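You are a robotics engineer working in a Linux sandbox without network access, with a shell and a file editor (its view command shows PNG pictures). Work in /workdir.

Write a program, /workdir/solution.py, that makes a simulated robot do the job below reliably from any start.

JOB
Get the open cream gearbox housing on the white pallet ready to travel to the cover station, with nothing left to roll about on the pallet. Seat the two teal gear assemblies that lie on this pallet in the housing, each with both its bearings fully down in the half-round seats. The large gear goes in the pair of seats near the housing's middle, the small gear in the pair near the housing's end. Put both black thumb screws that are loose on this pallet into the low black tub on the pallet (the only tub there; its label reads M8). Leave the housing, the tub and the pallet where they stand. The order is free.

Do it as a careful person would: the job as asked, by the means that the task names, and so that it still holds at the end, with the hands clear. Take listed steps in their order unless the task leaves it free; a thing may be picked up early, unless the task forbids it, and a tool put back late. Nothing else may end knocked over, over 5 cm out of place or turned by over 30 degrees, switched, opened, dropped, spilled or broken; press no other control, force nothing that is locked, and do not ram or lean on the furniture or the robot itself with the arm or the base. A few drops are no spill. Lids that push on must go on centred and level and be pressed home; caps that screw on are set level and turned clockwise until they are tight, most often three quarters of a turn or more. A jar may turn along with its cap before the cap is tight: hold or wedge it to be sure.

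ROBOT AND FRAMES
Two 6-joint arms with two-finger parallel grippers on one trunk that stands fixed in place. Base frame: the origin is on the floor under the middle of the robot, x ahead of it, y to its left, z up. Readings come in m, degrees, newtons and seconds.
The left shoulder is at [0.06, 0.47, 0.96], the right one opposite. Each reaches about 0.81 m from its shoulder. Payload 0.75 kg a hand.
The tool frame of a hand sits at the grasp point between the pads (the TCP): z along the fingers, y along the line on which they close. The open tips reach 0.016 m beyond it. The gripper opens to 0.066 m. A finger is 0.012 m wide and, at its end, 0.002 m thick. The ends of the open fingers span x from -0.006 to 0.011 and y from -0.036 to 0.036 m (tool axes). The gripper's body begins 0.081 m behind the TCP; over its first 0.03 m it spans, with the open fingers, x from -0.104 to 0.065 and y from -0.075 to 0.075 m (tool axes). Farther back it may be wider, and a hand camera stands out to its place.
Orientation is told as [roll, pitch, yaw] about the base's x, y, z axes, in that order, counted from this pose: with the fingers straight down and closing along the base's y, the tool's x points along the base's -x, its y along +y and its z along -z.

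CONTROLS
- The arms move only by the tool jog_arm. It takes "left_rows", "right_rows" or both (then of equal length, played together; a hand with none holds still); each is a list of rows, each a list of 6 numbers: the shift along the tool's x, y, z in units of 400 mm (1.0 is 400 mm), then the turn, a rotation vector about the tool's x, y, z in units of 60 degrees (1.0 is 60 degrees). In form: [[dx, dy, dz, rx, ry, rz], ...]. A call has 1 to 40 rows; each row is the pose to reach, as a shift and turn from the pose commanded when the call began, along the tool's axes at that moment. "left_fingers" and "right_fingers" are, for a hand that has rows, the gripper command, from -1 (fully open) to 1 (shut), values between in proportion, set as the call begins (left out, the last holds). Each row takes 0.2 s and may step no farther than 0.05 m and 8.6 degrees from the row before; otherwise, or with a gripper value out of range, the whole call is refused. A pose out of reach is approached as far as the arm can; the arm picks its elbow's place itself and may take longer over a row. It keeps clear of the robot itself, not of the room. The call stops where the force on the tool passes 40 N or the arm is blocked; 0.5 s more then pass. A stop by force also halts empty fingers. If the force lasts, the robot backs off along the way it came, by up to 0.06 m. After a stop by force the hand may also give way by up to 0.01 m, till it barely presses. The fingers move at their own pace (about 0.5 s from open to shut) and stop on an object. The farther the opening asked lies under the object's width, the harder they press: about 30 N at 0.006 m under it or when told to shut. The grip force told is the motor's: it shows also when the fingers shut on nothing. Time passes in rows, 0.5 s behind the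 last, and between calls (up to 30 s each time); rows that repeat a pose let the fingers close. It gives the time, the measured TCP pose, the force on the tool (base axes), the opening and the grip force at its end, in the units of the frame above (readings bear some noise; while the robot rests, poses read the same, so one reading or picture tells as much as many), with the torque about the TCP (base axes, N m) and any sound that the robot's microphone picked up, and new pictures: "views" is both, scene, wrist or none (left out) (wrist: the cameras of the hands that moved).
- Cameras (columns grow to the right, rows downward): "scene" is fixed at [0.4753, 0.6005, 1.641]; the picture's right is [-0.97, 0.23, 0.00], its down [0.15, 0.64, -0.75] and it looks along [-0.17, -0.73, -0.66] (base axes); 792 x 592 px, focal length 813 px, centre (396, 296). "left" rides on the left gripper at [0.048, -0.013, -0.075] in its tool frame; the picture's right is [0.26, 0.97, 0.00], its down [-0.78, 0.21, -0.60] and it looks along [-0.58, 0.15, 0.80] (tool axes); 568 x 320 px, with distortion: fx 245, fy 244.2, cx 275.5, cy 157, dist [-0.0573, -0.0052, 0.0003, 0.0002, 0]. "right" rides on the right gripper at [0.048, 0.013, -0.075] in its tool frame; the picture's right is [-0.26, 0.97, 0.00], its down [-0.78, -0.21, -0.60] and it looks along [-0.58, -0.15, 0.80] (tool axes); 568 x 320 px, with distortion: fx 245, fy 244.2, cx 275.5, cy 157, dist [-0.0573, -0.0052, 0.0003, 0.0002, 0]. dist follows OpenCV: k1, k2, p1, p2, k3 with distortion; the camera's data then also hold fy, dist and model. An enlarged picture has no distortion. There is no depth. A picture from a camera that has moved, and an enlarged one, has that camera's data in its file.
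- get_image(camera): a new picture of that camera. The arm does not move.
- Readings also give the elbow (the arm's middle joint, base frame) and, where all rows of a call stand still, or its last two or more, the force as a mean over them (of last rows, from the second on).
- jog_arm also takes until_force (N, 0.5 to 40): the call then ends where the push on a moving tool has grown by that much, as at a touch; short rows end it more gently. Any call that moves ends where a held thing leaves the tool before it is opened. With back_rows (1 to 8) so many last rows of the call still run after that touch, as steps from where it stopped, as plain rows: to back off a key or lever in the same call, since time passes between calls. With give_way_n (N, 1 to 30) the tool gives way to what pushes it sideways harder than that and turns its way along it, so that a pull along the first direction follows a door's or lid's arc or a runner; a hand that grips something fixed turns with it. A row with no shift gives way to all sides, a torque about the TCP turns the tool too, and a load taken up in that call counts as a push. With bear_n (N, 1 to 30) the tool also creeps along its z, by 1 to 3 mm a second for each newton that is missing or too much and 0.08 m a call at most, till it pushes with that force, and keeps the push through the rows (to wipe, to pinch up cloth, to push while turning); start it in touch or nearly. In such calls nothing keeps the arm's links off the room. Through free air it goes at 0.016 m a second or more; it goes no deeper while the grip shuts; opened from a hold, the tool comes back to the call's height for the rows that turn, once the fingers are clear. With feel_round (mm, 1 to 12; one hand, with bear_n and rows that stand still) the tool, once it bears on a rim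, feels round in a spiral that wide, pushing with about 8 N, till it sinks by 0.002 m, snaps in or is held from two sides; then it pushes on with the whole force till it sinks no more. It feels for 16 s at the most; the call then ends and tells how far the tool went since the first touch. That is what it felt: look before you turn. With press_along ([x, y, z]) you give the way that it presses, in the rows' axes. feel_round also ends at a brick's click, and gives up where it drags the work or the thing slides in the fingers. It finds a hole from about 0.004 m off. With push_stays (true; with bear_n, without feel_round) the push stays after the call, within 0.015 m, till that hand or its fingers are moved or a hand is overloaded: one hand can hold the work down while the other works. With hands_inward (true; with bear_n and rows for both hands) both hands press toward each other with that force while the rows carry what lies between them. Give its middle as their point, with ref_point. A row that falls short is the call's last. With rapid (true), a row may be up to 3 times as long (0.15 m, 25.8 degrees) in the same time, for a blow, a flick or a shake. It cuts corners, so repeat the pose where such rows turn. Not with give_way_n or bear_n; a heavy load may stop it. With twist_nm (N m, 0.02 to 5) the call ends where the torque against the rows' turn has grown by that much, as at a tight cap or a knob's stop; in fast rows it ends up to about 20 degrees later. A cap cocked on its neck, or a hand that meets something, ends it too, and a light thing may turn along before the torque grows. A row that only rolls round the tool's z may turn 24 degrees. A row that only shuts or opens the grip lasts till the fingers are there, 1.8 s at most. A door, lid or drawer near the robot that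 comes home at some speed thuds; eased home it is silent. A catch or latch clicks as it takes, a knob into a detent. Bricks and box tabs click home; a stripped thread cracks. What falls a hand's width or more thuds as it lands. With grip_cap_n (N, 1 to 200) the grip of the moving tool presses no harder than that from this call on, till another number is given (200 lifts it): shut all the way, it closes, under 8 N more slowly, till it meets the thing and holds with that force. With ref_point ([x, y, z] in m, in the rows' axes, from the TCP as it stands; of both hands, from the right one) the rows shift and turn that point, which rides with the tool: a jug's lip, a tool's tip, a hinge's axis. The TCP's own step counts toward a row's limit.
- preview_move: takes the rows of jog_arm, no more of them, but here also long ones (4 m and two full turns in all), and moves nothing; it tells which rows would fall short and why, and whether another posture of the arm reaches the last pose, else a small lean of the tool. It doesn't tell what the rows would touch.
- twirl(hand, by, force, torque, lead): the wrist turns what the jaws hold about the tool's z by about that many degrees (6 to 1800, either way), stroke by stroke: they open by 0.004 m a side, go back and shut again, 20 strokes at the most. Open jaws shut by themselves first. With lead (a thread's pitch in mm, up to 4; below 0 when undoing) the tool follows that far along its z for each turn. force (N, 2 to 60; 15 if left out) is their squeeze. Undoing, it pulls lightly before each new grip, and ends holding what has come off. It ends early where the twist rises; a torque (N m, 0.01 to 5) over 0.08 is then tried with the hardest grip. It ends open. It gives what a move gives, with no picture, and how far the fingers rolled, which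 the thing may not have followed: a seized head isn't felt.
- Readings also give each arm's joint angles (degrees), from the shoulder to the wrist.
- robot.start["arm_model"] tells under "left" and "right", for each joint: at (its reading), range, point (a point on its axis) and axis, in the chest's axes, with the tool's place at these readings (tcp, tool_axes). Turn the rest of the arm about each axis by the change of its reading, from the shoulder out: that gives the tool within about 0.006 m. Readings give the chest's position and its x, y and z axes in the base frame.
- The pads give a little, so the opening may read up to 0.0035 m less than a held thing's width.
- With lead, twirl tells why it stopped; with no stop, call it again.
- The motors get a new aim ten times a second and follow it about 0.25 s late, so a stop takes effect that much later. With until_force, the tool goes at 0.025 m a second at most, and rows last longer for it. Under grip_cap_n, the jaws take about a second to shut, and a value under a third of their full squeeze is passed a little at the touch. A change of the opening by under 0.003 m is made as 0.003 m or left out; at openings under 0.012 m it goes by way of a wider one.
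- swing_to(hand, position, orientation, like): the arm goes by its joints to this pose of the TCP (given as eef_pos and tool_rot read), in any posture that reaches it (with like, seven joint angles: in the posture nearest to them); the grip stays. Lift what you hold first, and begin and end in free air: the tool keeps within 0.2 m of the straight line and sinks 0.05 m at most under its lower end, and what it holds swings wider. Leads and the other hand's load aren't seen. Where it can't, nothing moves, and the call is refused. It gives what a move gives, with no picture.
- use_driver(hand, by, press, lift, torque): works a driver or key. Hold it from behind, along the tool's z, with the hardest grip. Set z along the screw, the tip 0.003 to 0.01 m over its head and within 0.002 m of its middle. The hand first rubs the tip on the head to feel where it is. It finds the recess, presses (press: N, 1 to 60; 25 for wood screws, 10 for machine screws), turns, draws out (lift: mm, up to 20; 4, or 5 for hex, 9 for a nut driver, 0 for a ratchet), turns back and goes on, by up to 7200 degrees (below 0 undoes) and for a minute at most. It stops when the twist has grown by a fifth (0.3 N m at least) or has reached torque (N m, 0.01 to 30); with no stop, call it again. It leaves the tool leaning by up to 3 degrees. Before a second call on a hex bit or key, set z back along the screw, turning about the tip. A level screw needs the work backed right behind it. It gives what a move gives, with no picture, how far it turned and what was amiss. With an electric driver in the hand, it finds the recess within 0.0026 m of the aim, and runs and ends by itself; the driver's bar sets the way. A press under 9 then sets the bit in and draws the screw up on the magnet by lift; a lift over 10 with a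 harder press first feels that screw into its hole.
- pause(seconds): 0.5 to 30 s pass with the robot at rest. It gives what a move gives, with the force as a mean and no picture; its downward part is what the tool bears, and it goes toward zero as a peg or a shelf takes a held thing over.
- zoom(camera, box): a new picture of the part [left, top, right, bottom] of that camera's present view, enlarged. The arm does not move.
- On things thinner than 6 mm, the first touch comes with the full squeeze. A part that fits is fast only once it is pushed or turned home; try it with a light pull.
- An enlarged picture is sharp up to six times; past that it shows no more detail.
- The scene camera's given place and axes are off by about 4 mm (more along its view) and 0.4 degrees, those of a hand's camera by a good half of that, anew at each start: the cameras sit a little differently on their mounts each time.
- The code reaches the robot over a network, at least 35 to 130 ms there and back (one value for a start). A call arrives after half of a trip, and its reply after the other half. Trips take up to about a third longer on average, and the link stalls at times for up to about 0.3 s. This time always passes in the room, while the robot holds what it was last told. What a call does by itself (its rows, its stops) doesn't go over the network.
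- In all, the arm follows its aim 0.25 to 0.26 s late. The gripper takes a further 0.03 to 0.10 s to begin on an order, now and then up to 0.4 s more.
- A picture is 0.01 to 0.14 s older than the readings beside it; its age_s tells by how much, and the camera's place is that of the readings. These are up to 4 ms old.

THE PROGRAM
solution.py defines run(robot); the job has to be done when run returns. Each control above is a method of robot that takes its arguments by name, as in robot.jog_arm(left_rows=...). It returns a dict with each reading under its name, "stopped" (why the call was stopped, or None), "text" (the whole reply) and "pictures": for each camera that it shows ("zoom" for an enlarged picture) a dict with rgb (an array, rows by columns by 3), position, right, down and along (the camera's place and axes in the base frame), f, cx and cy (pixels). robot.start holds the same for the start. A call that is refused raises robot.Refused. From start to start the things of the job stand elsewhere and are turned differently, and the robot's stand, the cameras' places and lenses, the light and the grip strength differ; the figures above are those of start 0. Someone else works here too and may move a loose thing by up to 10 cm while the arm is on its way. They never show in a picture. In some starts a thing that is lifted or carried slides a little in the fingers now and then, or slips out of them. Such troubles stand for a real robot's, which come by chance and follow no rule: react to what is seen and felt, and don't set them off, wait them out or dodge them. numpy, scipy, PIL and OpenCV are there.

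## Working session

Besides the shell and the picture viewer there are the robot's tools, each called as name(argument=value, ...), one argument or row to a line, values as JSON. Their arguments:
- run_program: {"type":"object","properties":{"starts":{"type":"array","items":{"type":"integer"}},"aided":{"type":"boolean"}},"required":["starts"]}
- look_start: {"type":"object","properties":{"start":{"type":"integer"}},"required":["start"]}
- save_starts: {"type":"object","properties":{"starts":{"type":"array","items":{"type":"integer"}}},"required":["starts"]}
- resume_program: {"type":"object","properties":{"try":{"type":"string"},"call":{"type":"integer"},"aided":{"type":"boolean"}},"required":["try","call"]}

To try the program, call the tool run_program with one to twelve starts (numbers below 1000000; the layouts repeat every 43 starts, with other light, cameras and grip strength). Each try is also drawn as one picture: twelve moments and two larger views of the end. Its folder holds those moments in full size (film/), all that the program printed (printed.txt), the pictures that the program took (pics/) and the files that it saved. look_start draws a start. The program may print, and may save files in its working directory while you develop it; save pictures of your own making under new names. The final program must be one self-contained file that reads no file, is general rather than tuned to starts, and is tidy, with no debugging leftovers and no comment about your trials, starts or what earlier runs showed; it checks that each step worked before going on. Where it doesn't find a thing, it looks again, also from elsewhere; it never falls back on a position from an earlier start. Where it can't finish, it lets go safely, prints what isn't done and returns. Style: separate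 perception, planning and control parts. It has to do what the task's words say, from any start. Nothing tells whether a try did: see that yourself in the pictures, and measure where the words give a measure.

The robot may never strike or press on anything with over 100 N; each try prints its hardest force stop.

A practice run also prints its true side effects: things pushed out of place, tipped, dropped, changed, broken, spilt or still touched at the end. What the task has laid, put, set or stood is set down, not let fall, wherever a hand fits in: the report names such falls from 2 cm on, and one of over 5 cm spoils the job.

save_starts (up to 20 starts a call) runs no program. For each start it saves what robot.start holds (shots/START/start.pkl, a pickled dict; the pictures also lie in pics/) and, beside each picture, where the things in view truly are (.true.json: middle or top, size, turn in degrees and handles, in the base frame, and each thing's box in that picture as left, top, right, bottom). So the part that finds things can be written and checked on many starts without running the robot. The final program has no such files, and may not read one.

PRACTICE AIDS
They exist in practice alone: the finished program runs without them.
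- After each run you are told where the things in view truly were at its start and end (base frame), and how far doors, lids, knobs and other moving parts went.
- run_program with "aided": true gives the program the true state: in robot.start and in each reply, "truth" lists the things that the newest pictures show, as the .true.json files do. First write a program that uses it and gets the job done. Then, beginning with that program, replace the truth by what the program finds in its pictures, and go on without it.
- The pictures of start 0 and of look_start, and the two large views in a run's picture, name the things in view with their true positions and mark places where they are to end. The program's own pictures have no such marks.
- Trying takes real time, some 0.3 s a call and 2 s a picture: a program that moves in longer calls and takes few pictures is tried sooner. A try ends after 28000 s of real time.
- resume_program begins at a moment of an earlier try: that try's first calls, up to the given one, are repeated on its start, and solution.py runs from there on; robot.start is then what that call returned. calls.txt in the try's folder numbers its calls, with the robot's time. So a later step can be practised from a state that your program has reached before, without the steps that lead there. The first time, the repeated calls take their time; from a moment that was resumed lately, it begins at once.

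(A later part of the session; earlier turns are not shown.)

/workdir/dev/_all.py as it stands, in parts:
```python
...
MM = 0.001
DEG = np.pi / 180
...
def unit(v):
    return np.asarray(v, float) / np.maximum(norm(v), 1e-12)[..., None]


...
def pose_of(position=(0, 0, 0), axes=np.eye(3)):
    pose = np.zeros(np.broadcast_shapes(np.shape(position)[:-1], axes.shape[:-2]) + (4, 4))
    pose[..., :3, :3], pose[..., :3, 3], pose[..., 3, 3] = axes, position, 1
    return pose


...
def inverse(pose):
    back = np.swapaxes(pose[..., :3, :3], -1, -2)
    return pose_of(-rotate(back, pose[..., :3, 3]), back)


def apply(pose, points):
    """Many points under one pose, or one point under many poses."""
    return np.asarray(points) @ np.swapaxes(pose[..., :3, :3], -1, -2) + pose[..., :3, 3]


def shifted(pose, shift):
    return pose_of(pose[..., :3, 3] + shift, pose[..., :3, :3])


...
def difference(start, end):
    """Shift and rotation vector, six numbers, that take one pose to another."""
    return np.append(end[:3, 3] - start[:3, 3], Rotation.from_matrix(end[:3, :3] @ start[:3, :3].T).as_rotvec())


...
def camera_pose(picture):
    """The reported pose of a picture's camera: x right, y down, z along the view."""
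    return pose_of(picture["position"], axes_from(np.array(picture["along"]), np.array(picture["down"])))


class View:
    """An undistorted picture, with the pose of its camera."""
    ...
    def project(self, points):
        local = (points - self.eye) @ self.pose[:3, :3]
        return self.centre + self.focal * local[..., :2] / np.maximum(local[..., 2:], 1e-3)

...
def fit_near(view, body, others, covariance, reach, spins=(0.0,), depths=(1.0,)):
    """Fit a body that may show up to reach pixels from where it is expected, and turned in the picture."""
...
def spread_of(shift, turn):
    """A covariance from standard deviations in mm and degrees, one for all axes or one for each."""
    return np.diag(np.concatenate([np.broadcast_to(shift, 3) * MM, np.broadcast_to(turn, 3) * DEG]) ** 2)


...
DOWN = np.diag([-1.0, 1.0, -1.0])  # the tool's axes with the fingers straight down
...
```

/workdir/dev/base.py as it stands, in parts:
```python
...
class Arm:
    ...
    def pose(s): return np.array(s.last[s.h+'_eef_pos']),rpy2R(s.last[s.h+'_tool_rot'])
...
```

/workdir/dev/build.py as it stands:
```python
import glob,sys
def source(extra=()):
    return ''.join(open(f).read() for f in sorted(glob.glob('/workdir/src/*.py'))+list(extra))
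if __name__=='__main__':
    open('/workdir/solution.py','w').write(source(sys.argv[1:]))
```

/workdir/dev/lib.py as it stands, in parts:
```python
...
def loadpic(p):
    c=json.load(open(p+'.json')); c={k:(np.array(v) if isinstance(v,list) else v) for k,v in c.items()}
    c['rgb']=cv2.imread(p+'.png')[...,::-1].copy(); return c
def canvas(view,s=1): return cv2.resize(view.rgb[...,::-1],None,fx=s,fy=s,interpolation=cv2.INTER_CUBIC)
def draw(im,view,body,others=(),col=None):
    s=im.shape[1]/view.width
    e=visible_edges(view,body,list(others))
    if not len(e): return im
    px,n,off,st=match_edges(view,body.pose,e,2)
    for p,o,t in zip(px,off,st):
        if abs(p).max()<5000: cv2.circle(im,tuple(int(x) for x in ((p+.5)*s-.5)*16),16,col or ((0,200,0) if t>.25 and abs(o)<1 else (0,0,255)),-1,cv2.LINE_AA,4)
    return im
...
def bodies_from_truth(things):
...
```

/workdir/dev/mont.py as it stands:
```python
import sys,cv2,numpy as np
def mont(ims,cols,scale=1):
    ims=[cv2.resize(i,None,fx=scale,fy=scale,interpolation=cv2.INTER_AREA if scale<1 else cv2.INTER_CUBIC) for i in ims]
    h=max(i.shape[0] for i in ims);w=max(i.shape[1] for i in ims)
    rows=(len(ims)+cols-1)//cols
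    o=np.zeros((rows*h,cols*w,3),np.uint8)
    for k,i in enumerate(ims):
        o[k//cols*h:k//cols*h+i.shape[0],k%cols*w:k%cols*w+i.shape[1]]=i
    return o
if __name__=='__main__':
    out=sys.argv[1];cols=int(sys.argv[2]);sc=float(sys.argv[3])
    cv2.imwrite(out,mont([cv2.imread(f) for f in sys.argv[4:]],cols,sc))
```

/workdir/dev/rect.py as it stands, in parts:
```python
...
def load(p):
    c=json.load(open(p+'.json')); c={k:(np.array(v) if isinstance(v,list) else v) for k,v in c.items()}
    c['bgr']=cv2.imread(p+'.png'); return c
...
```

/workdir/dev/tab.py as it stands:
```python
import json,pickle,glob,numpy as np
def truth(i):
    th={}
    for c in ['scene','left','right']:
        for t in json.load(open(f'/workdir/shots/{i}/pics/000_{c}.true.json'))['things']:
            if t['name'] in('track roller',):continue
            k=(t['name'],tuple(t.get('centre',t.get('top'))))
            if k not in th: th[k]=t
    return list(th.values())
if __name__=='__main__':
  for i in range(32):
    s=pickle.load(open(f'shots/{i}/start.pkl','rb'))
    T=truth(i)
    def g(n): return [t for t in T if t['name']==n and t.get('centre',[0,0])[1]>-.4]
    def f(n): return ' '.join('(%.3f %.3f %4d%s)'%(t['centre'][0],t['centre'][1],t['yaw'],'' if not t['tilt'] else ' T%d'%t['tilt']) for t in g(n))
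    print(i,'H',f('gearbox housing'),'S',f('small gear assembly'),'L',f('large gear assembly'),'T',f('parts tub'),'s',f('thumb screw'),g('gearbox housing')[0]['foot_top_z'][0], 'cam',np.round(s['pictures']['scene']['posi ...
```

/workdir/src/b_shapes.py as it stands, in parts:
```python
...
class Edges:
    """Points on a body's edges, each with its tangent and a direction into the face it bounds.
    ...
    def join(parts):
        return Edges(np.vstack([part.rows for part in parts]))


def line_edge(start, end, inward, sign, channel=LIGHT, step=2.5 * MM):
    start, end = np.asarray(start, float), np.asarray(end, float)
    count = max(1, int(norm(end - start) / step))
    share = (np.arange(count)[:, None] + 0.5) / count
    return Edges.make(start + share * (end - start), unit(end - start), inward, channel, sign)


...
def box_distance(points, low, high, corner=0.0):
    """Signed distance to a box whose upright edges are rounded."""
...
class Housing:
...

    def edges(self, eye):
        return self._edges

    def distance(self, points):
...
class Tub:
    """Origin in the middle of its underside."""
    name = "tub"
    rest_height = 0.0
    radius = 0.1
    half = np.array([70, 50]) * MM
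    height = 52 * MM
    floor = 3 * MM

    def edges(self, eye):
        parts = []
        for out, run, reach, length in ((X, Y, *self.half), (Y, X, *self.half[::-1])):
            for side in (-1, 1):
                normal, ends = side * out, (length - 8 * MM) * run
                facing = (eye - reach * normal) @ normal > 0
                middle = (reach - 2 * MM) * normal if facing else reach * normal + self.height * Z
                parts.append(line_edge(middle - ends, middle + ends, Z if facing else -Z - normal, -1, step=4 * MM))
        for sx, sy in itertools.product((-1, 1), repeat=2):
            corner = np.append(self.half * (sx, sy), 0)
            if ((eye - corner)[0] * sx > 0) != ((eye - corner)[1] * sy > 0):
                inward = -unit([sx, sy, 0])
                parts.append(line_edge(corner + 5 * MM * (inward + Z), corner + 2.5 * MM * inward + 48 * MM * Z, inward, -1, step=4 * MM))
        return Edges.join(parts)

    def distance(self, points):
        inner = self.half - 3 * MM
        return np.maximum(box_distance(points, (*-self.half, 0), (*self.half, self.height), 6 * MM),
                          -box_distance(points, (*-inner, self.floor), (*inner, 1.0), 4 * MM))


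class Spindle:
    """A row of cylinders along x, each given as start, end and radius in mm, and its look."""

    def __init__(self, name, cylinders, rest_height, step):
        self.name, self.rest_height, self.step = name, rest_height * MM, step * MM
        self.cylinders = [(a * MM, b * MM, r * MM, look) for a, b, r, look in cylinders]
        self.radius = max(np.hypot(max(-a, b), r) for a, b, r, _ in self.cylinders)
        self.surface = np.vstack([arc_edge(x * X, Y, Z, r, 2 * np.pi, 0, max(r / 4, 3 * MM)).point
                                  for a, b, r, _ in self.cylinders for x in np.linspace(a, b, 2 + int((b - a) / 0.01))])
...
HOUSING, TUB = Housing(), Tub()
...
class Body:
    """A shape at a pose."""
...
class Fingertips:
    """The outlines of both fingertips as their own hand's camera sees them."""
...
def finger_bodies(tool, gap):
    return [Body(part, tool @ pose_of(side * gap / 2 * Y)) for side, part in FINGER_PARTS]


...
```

View /workdir/dev/m1.png

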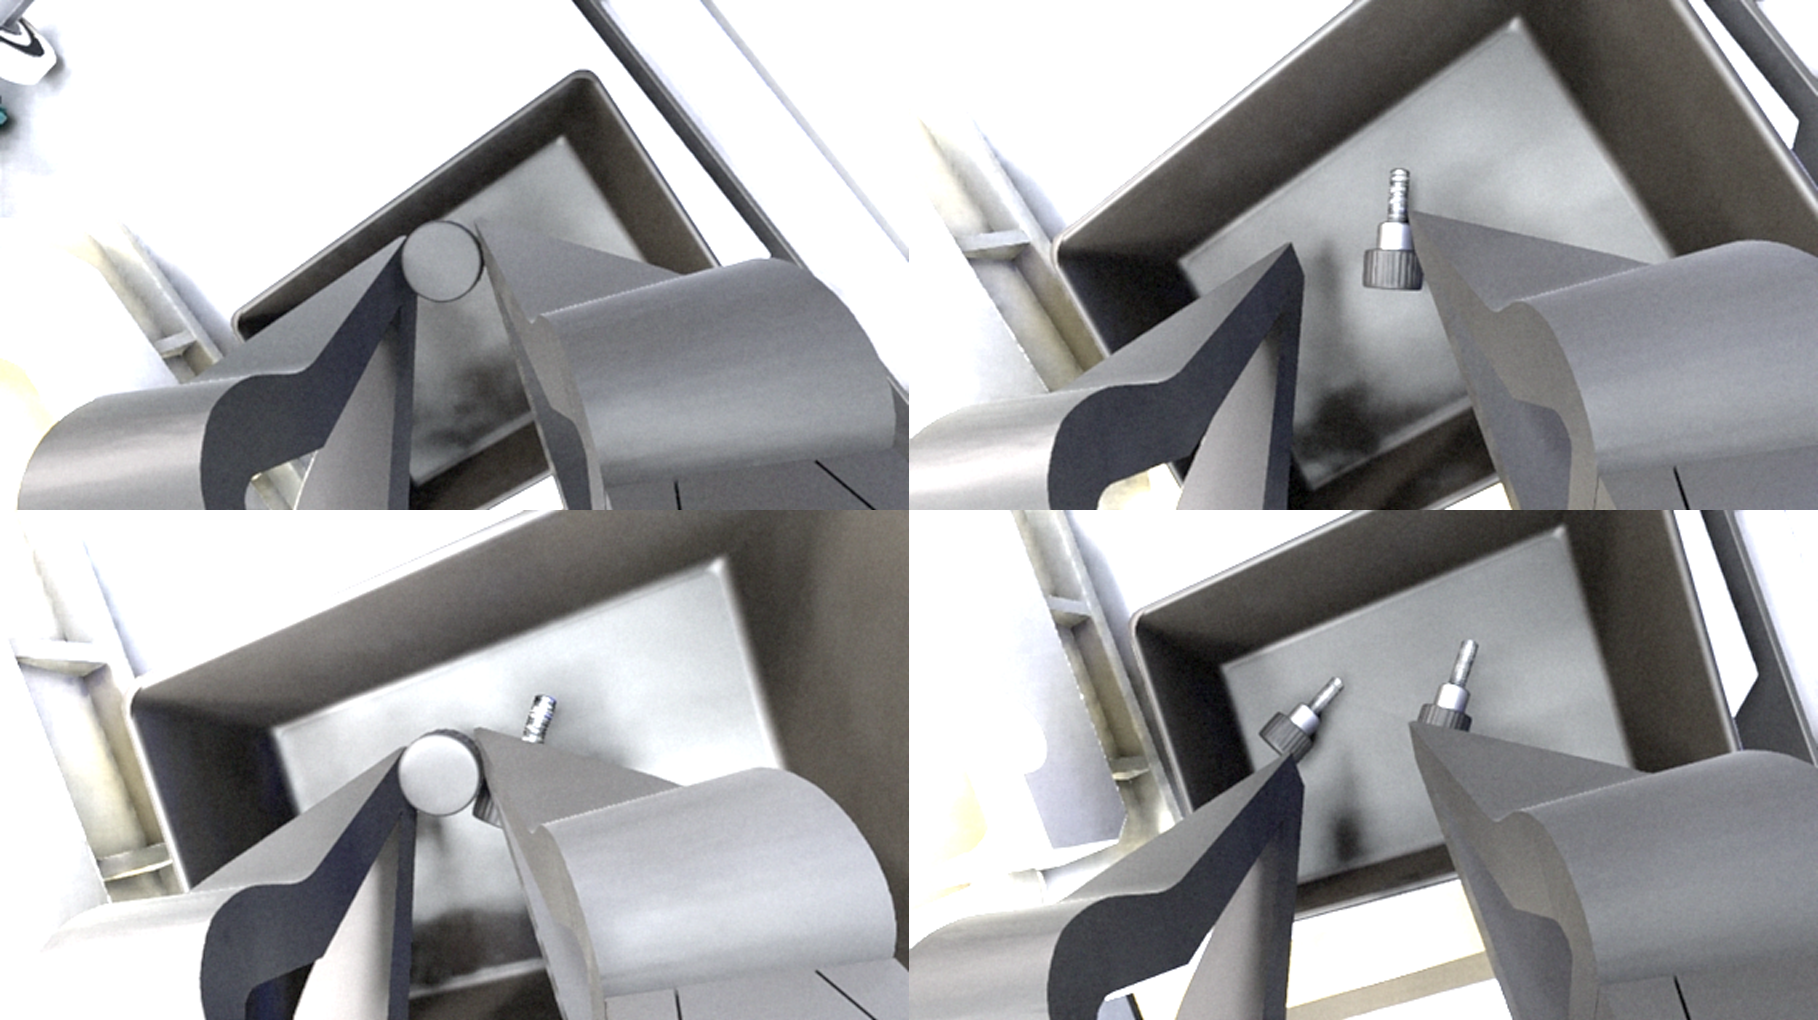

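View /workdir/dev/m2.png

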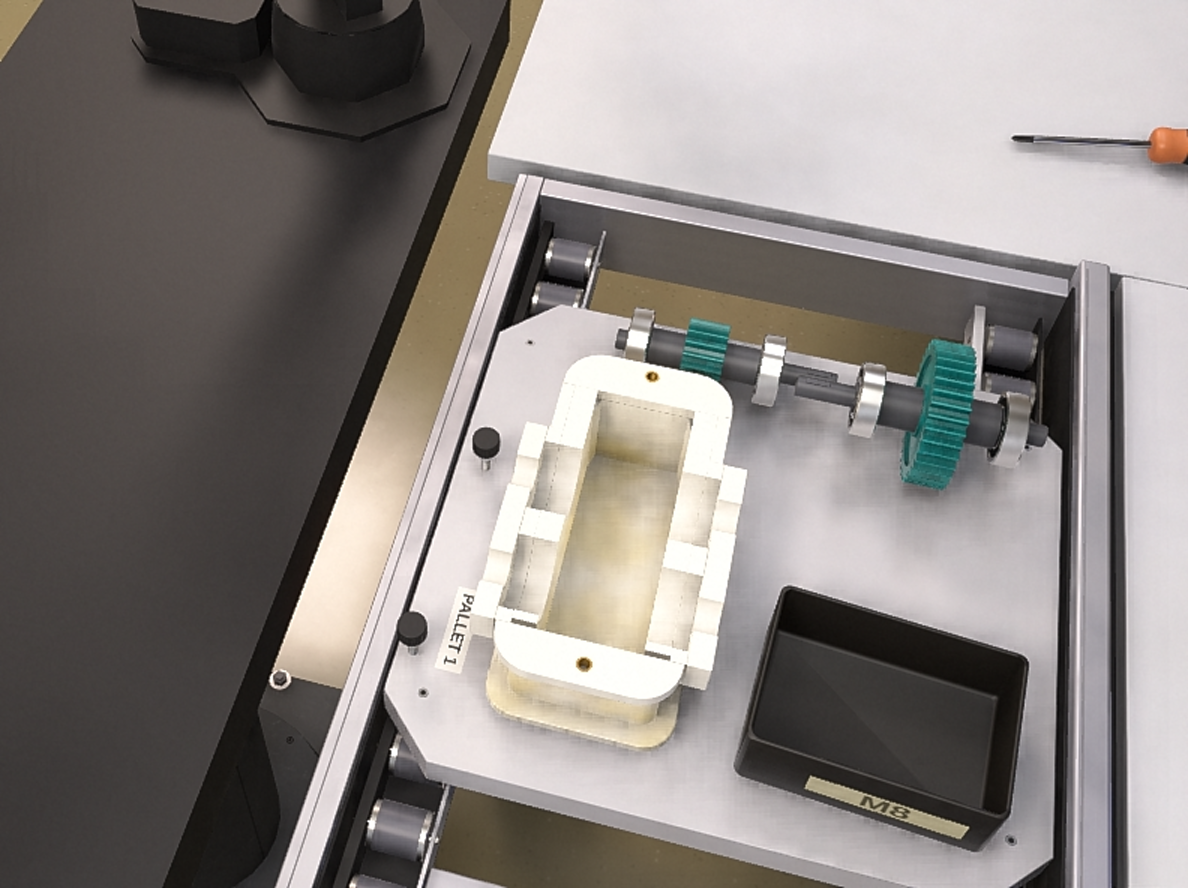

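```bash
cd /workdir && python - <<'EOF'
s=open('src/b_shapes.py').read()
a=s.index('    def edges(self, eye):\n        parts = []\n        for out, run'); b=s.index('class Spindle')
s=s[:a]+'''    inset = 3.5 * MM

    def edges(self, eye):
        parts = []
        for out, run, reach, length in ((X, Y, *self.half), (Y, X, *self.half[::-1])):
            for side in (-1, 1):
                normal, ends = side * out, (length - 8 * MM) * run
                facing = (eye - reach * normal) @ normal > 0
                outline = (reach - 2 * MM) * normal if facing else reach * normal + (self.height - 0.5 * MM) * Z
                parts.append(line_edge(outline - ends, outline + ends, Z if facing else -Z - normal, -1, step=3 * MM))
                if not facing:  # the floor shows lighter than the walls
                    foot = (reach - self.inset) * normal + (self.floor + MM) * Z
                    parts.append(line_edge(foot - ends, foot + ends, -normal, 1, step=5 * MM))
        for sx, sy in itertools.product((-1, 1), repeat=2):
            corner = np.append(self.half * (sx, sy), 0)
            if ((eye - corner)[0] * sx > 0) != ((eye - corner)[1] * sy > 0):
                inward = -unit([sx, sy, 0])
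                parts.append(line_edge(corner + 5 * MM * (inward + Z), corner + 2.5 * MM * inward + 48 * MM * Z, inward, -1, step=3 * MM))
        return Edges.join(parts)

    def distance(self, points):
        inner = self.half - 2.5 * MM
        return np.maximum(box_distance(points, (*-self.half, 0), (*self.half, self.height), 6 * MM),
                          -box_distance(points, (*-inner, self.floor), (*inner, 1.0), 4 * MM))


'''+s[b:]
s=s.replace("    floor = 3 * MM\n\n    inset","    floor = 3 * MM\n    inset")
open('src/b_shapes.py','w').write(s)
EOF
cat > dev/t6.py <<'EOF'
from lib import *
from tab import truth
import glob
B=bodies_from_truth(truth(4)); st=pickle.load(open('shots/4/start.pkl','rb'))
def tool_of(r,h): return pose_of(r[h+'_eef_pos'],Rotation.from_euler('xyz',r[h+'_tool_rot'],degrees=True).as_matrix()@DOWN)
mount=inverse(tool_of(st,'right'))@camera_pose(st['pictures']['right'])
F=sorted(glob.glob('runs/008_start4/pics/*zoom.png')); 
D=[]
for k,gap,dy in ((5,.0165,0),(6,.0165,0),(7,.0283,-.005),(13,.0165,-.025),(14,.0165,-.025),(15,.0283,-.028)):
    v=View(loadpic(F[k+1][:-4])); tool=v.pose@inverse(mount)
    tips=fit_near(v,Body(Fingertips(gap),tool),[],spread_of(3,.25),14)
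    D.append((v,finger_bodies(tool@pose_of([-.0035,.0006,.0025]),gap),Body(TUB,shifted(B['tub'].pose,[0,dy,0])),tool))
for inset in(2.5,3.5,4.5,5.5,6.5):
  for fl in(1,3,5):
    TUB.inset=inset*MM; TUB.floor=fl*MM; r=[]
    for v,oth,T,tool in D:
        f=fit_near(v,T,oth,spread_of(12,3),60,np.array([-4,0,4])*DEG,(.93,1,1.07)); r.append(f)
    print(inset,fl,np.round([f.share for f in r],2),'z',np.round([(f.pose[2,3]-.92)*1000 for f in r],1),'rot',difference(D[0][2].pose,r[0].pose)[3:]/DEG)
TUB.inset=4.5*MM; TUB.floor=3*MM; ims=[]
for v,oth,T,tool in D:
    f=fit_near(v,T,oth,spread_of(12,3),60,np.array([-4,0,4])*DEG,(.93,1,1.07))
    im=(np.clip(canvas(v,1.1)/130.,0,1)**.8*255).astype(np.uint8); draw(im,v,Body(TUB,f.pose),oth)
    for b in oth: cv2.polylines(im,[cv2.convexHull(((v.project(apply(b.pose,b.shape.corners))+.5)*1.1).clip(-3000,3000).astype(np.int32))],True,(255,0,255))
    ims.append(im)
cv2.imwrite('dev/m1.png',mont(ims,3))
EOF
python dev/t6.py
```

```text
2.5 1 [0.87 0.91 0.82 0.6  0.6  0.86] z [-9.  -8.1 -2.  -3.5 -2.3 -1.9] rot [1.74 0.84 1.57]
2.5 3 [0.97 0.92 0.73 0.54 0.87 0.62] z [ -9.1  -5.7  -5.  -15.6  -3.5  -2.7] rot [1.17 1.53 1.71]
2.5 5 [0.97 0.82 0.77 0.87 0.45 0.65] z [-9.6 -5.  -5.8 -5.7 -4.  -5.9] rot [1.22 2.21 1.82]
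3.5 1 [0.97 0.79 0.82 0.9  0.84 0.69] z [-2.7 -8.2 -2.   0.8  2.5 -2.3] rot [0.8  1.62 1.61]
3.5 3 [0.91 0.88 0.89 0.95 0.95 0.86] z [-2.9 -8.2 -1.8 -1.8 -1.1 -2.1] rot [1.26 2.29 1.78]
3.5 5 [0.97 0.92 0.73 0.57 0.75 0.87] z [-5.4 -6.1 -5.2  0.9  1.1 -2.2] rot [-0.69  0.42  1.19]
4.5 1 [0.86 0.73 0.72 0.85 0.78 0.61] z [-2.4 -8.9 -6.4  4.6  4.  -5.4] rot [-1.04  0.28  1.13]
4.5 3 [0.87 0.78 0.68 0.75 0.79 0.66] z [ -2.6  -8.4  -7.2 -16.7   2.7  -2.6] rot [1.63 1.06 1.49]
4.5 5 [0.98 0.84 0.83 0.83 0.72 0.65] z [-2.7 -8.6 -2.1 -4.3  0.8 -2.4] rot [1.07 1.74 1.66]
5.5 1 [0.84 0.79 0.62 0.71 0.68 0.6 ] z [-16.6  -1.1  -8.4 -10.7   7.9  -5.5] rot [1.51 1.35 1.58]
5.5 3 [0.87 0.74 0.74 0.77 0.76 0.65] z [ -2.2  -8.6  -6.4 -11.3   5.6   2. ] rot [-1.91 -0.47  0.87]
5.5 5 [0.86 0.78 0.69 0.79 0.67 0.64] z [ -2.4   0.4  -7.2 -13.    4.6   4.2] rot [-0.96  0.26  1.12]
6.5 1 [0.73 0.72 0.71 0.71 0.68 0.54] z [-13.8  -7.4 -10.8 -14.7  -1.   10.7] rot [ 3.31 -0.23  1.1 ]
6.5 3 [0.79 0.78 0.68 0.72 0.67 0.59] z [-16.3  -7.5  -9.8 -14.9  -4.6  -5.6] rot [2.42 0.71 1.38]
6.5 5 [0.82 0.75 0.75 0.71 0.71 0.62] z [ -2.1  -3.2  -6.4 -18.5   6.5   9.4] rot [-2.31 -1.26  0.58]
```

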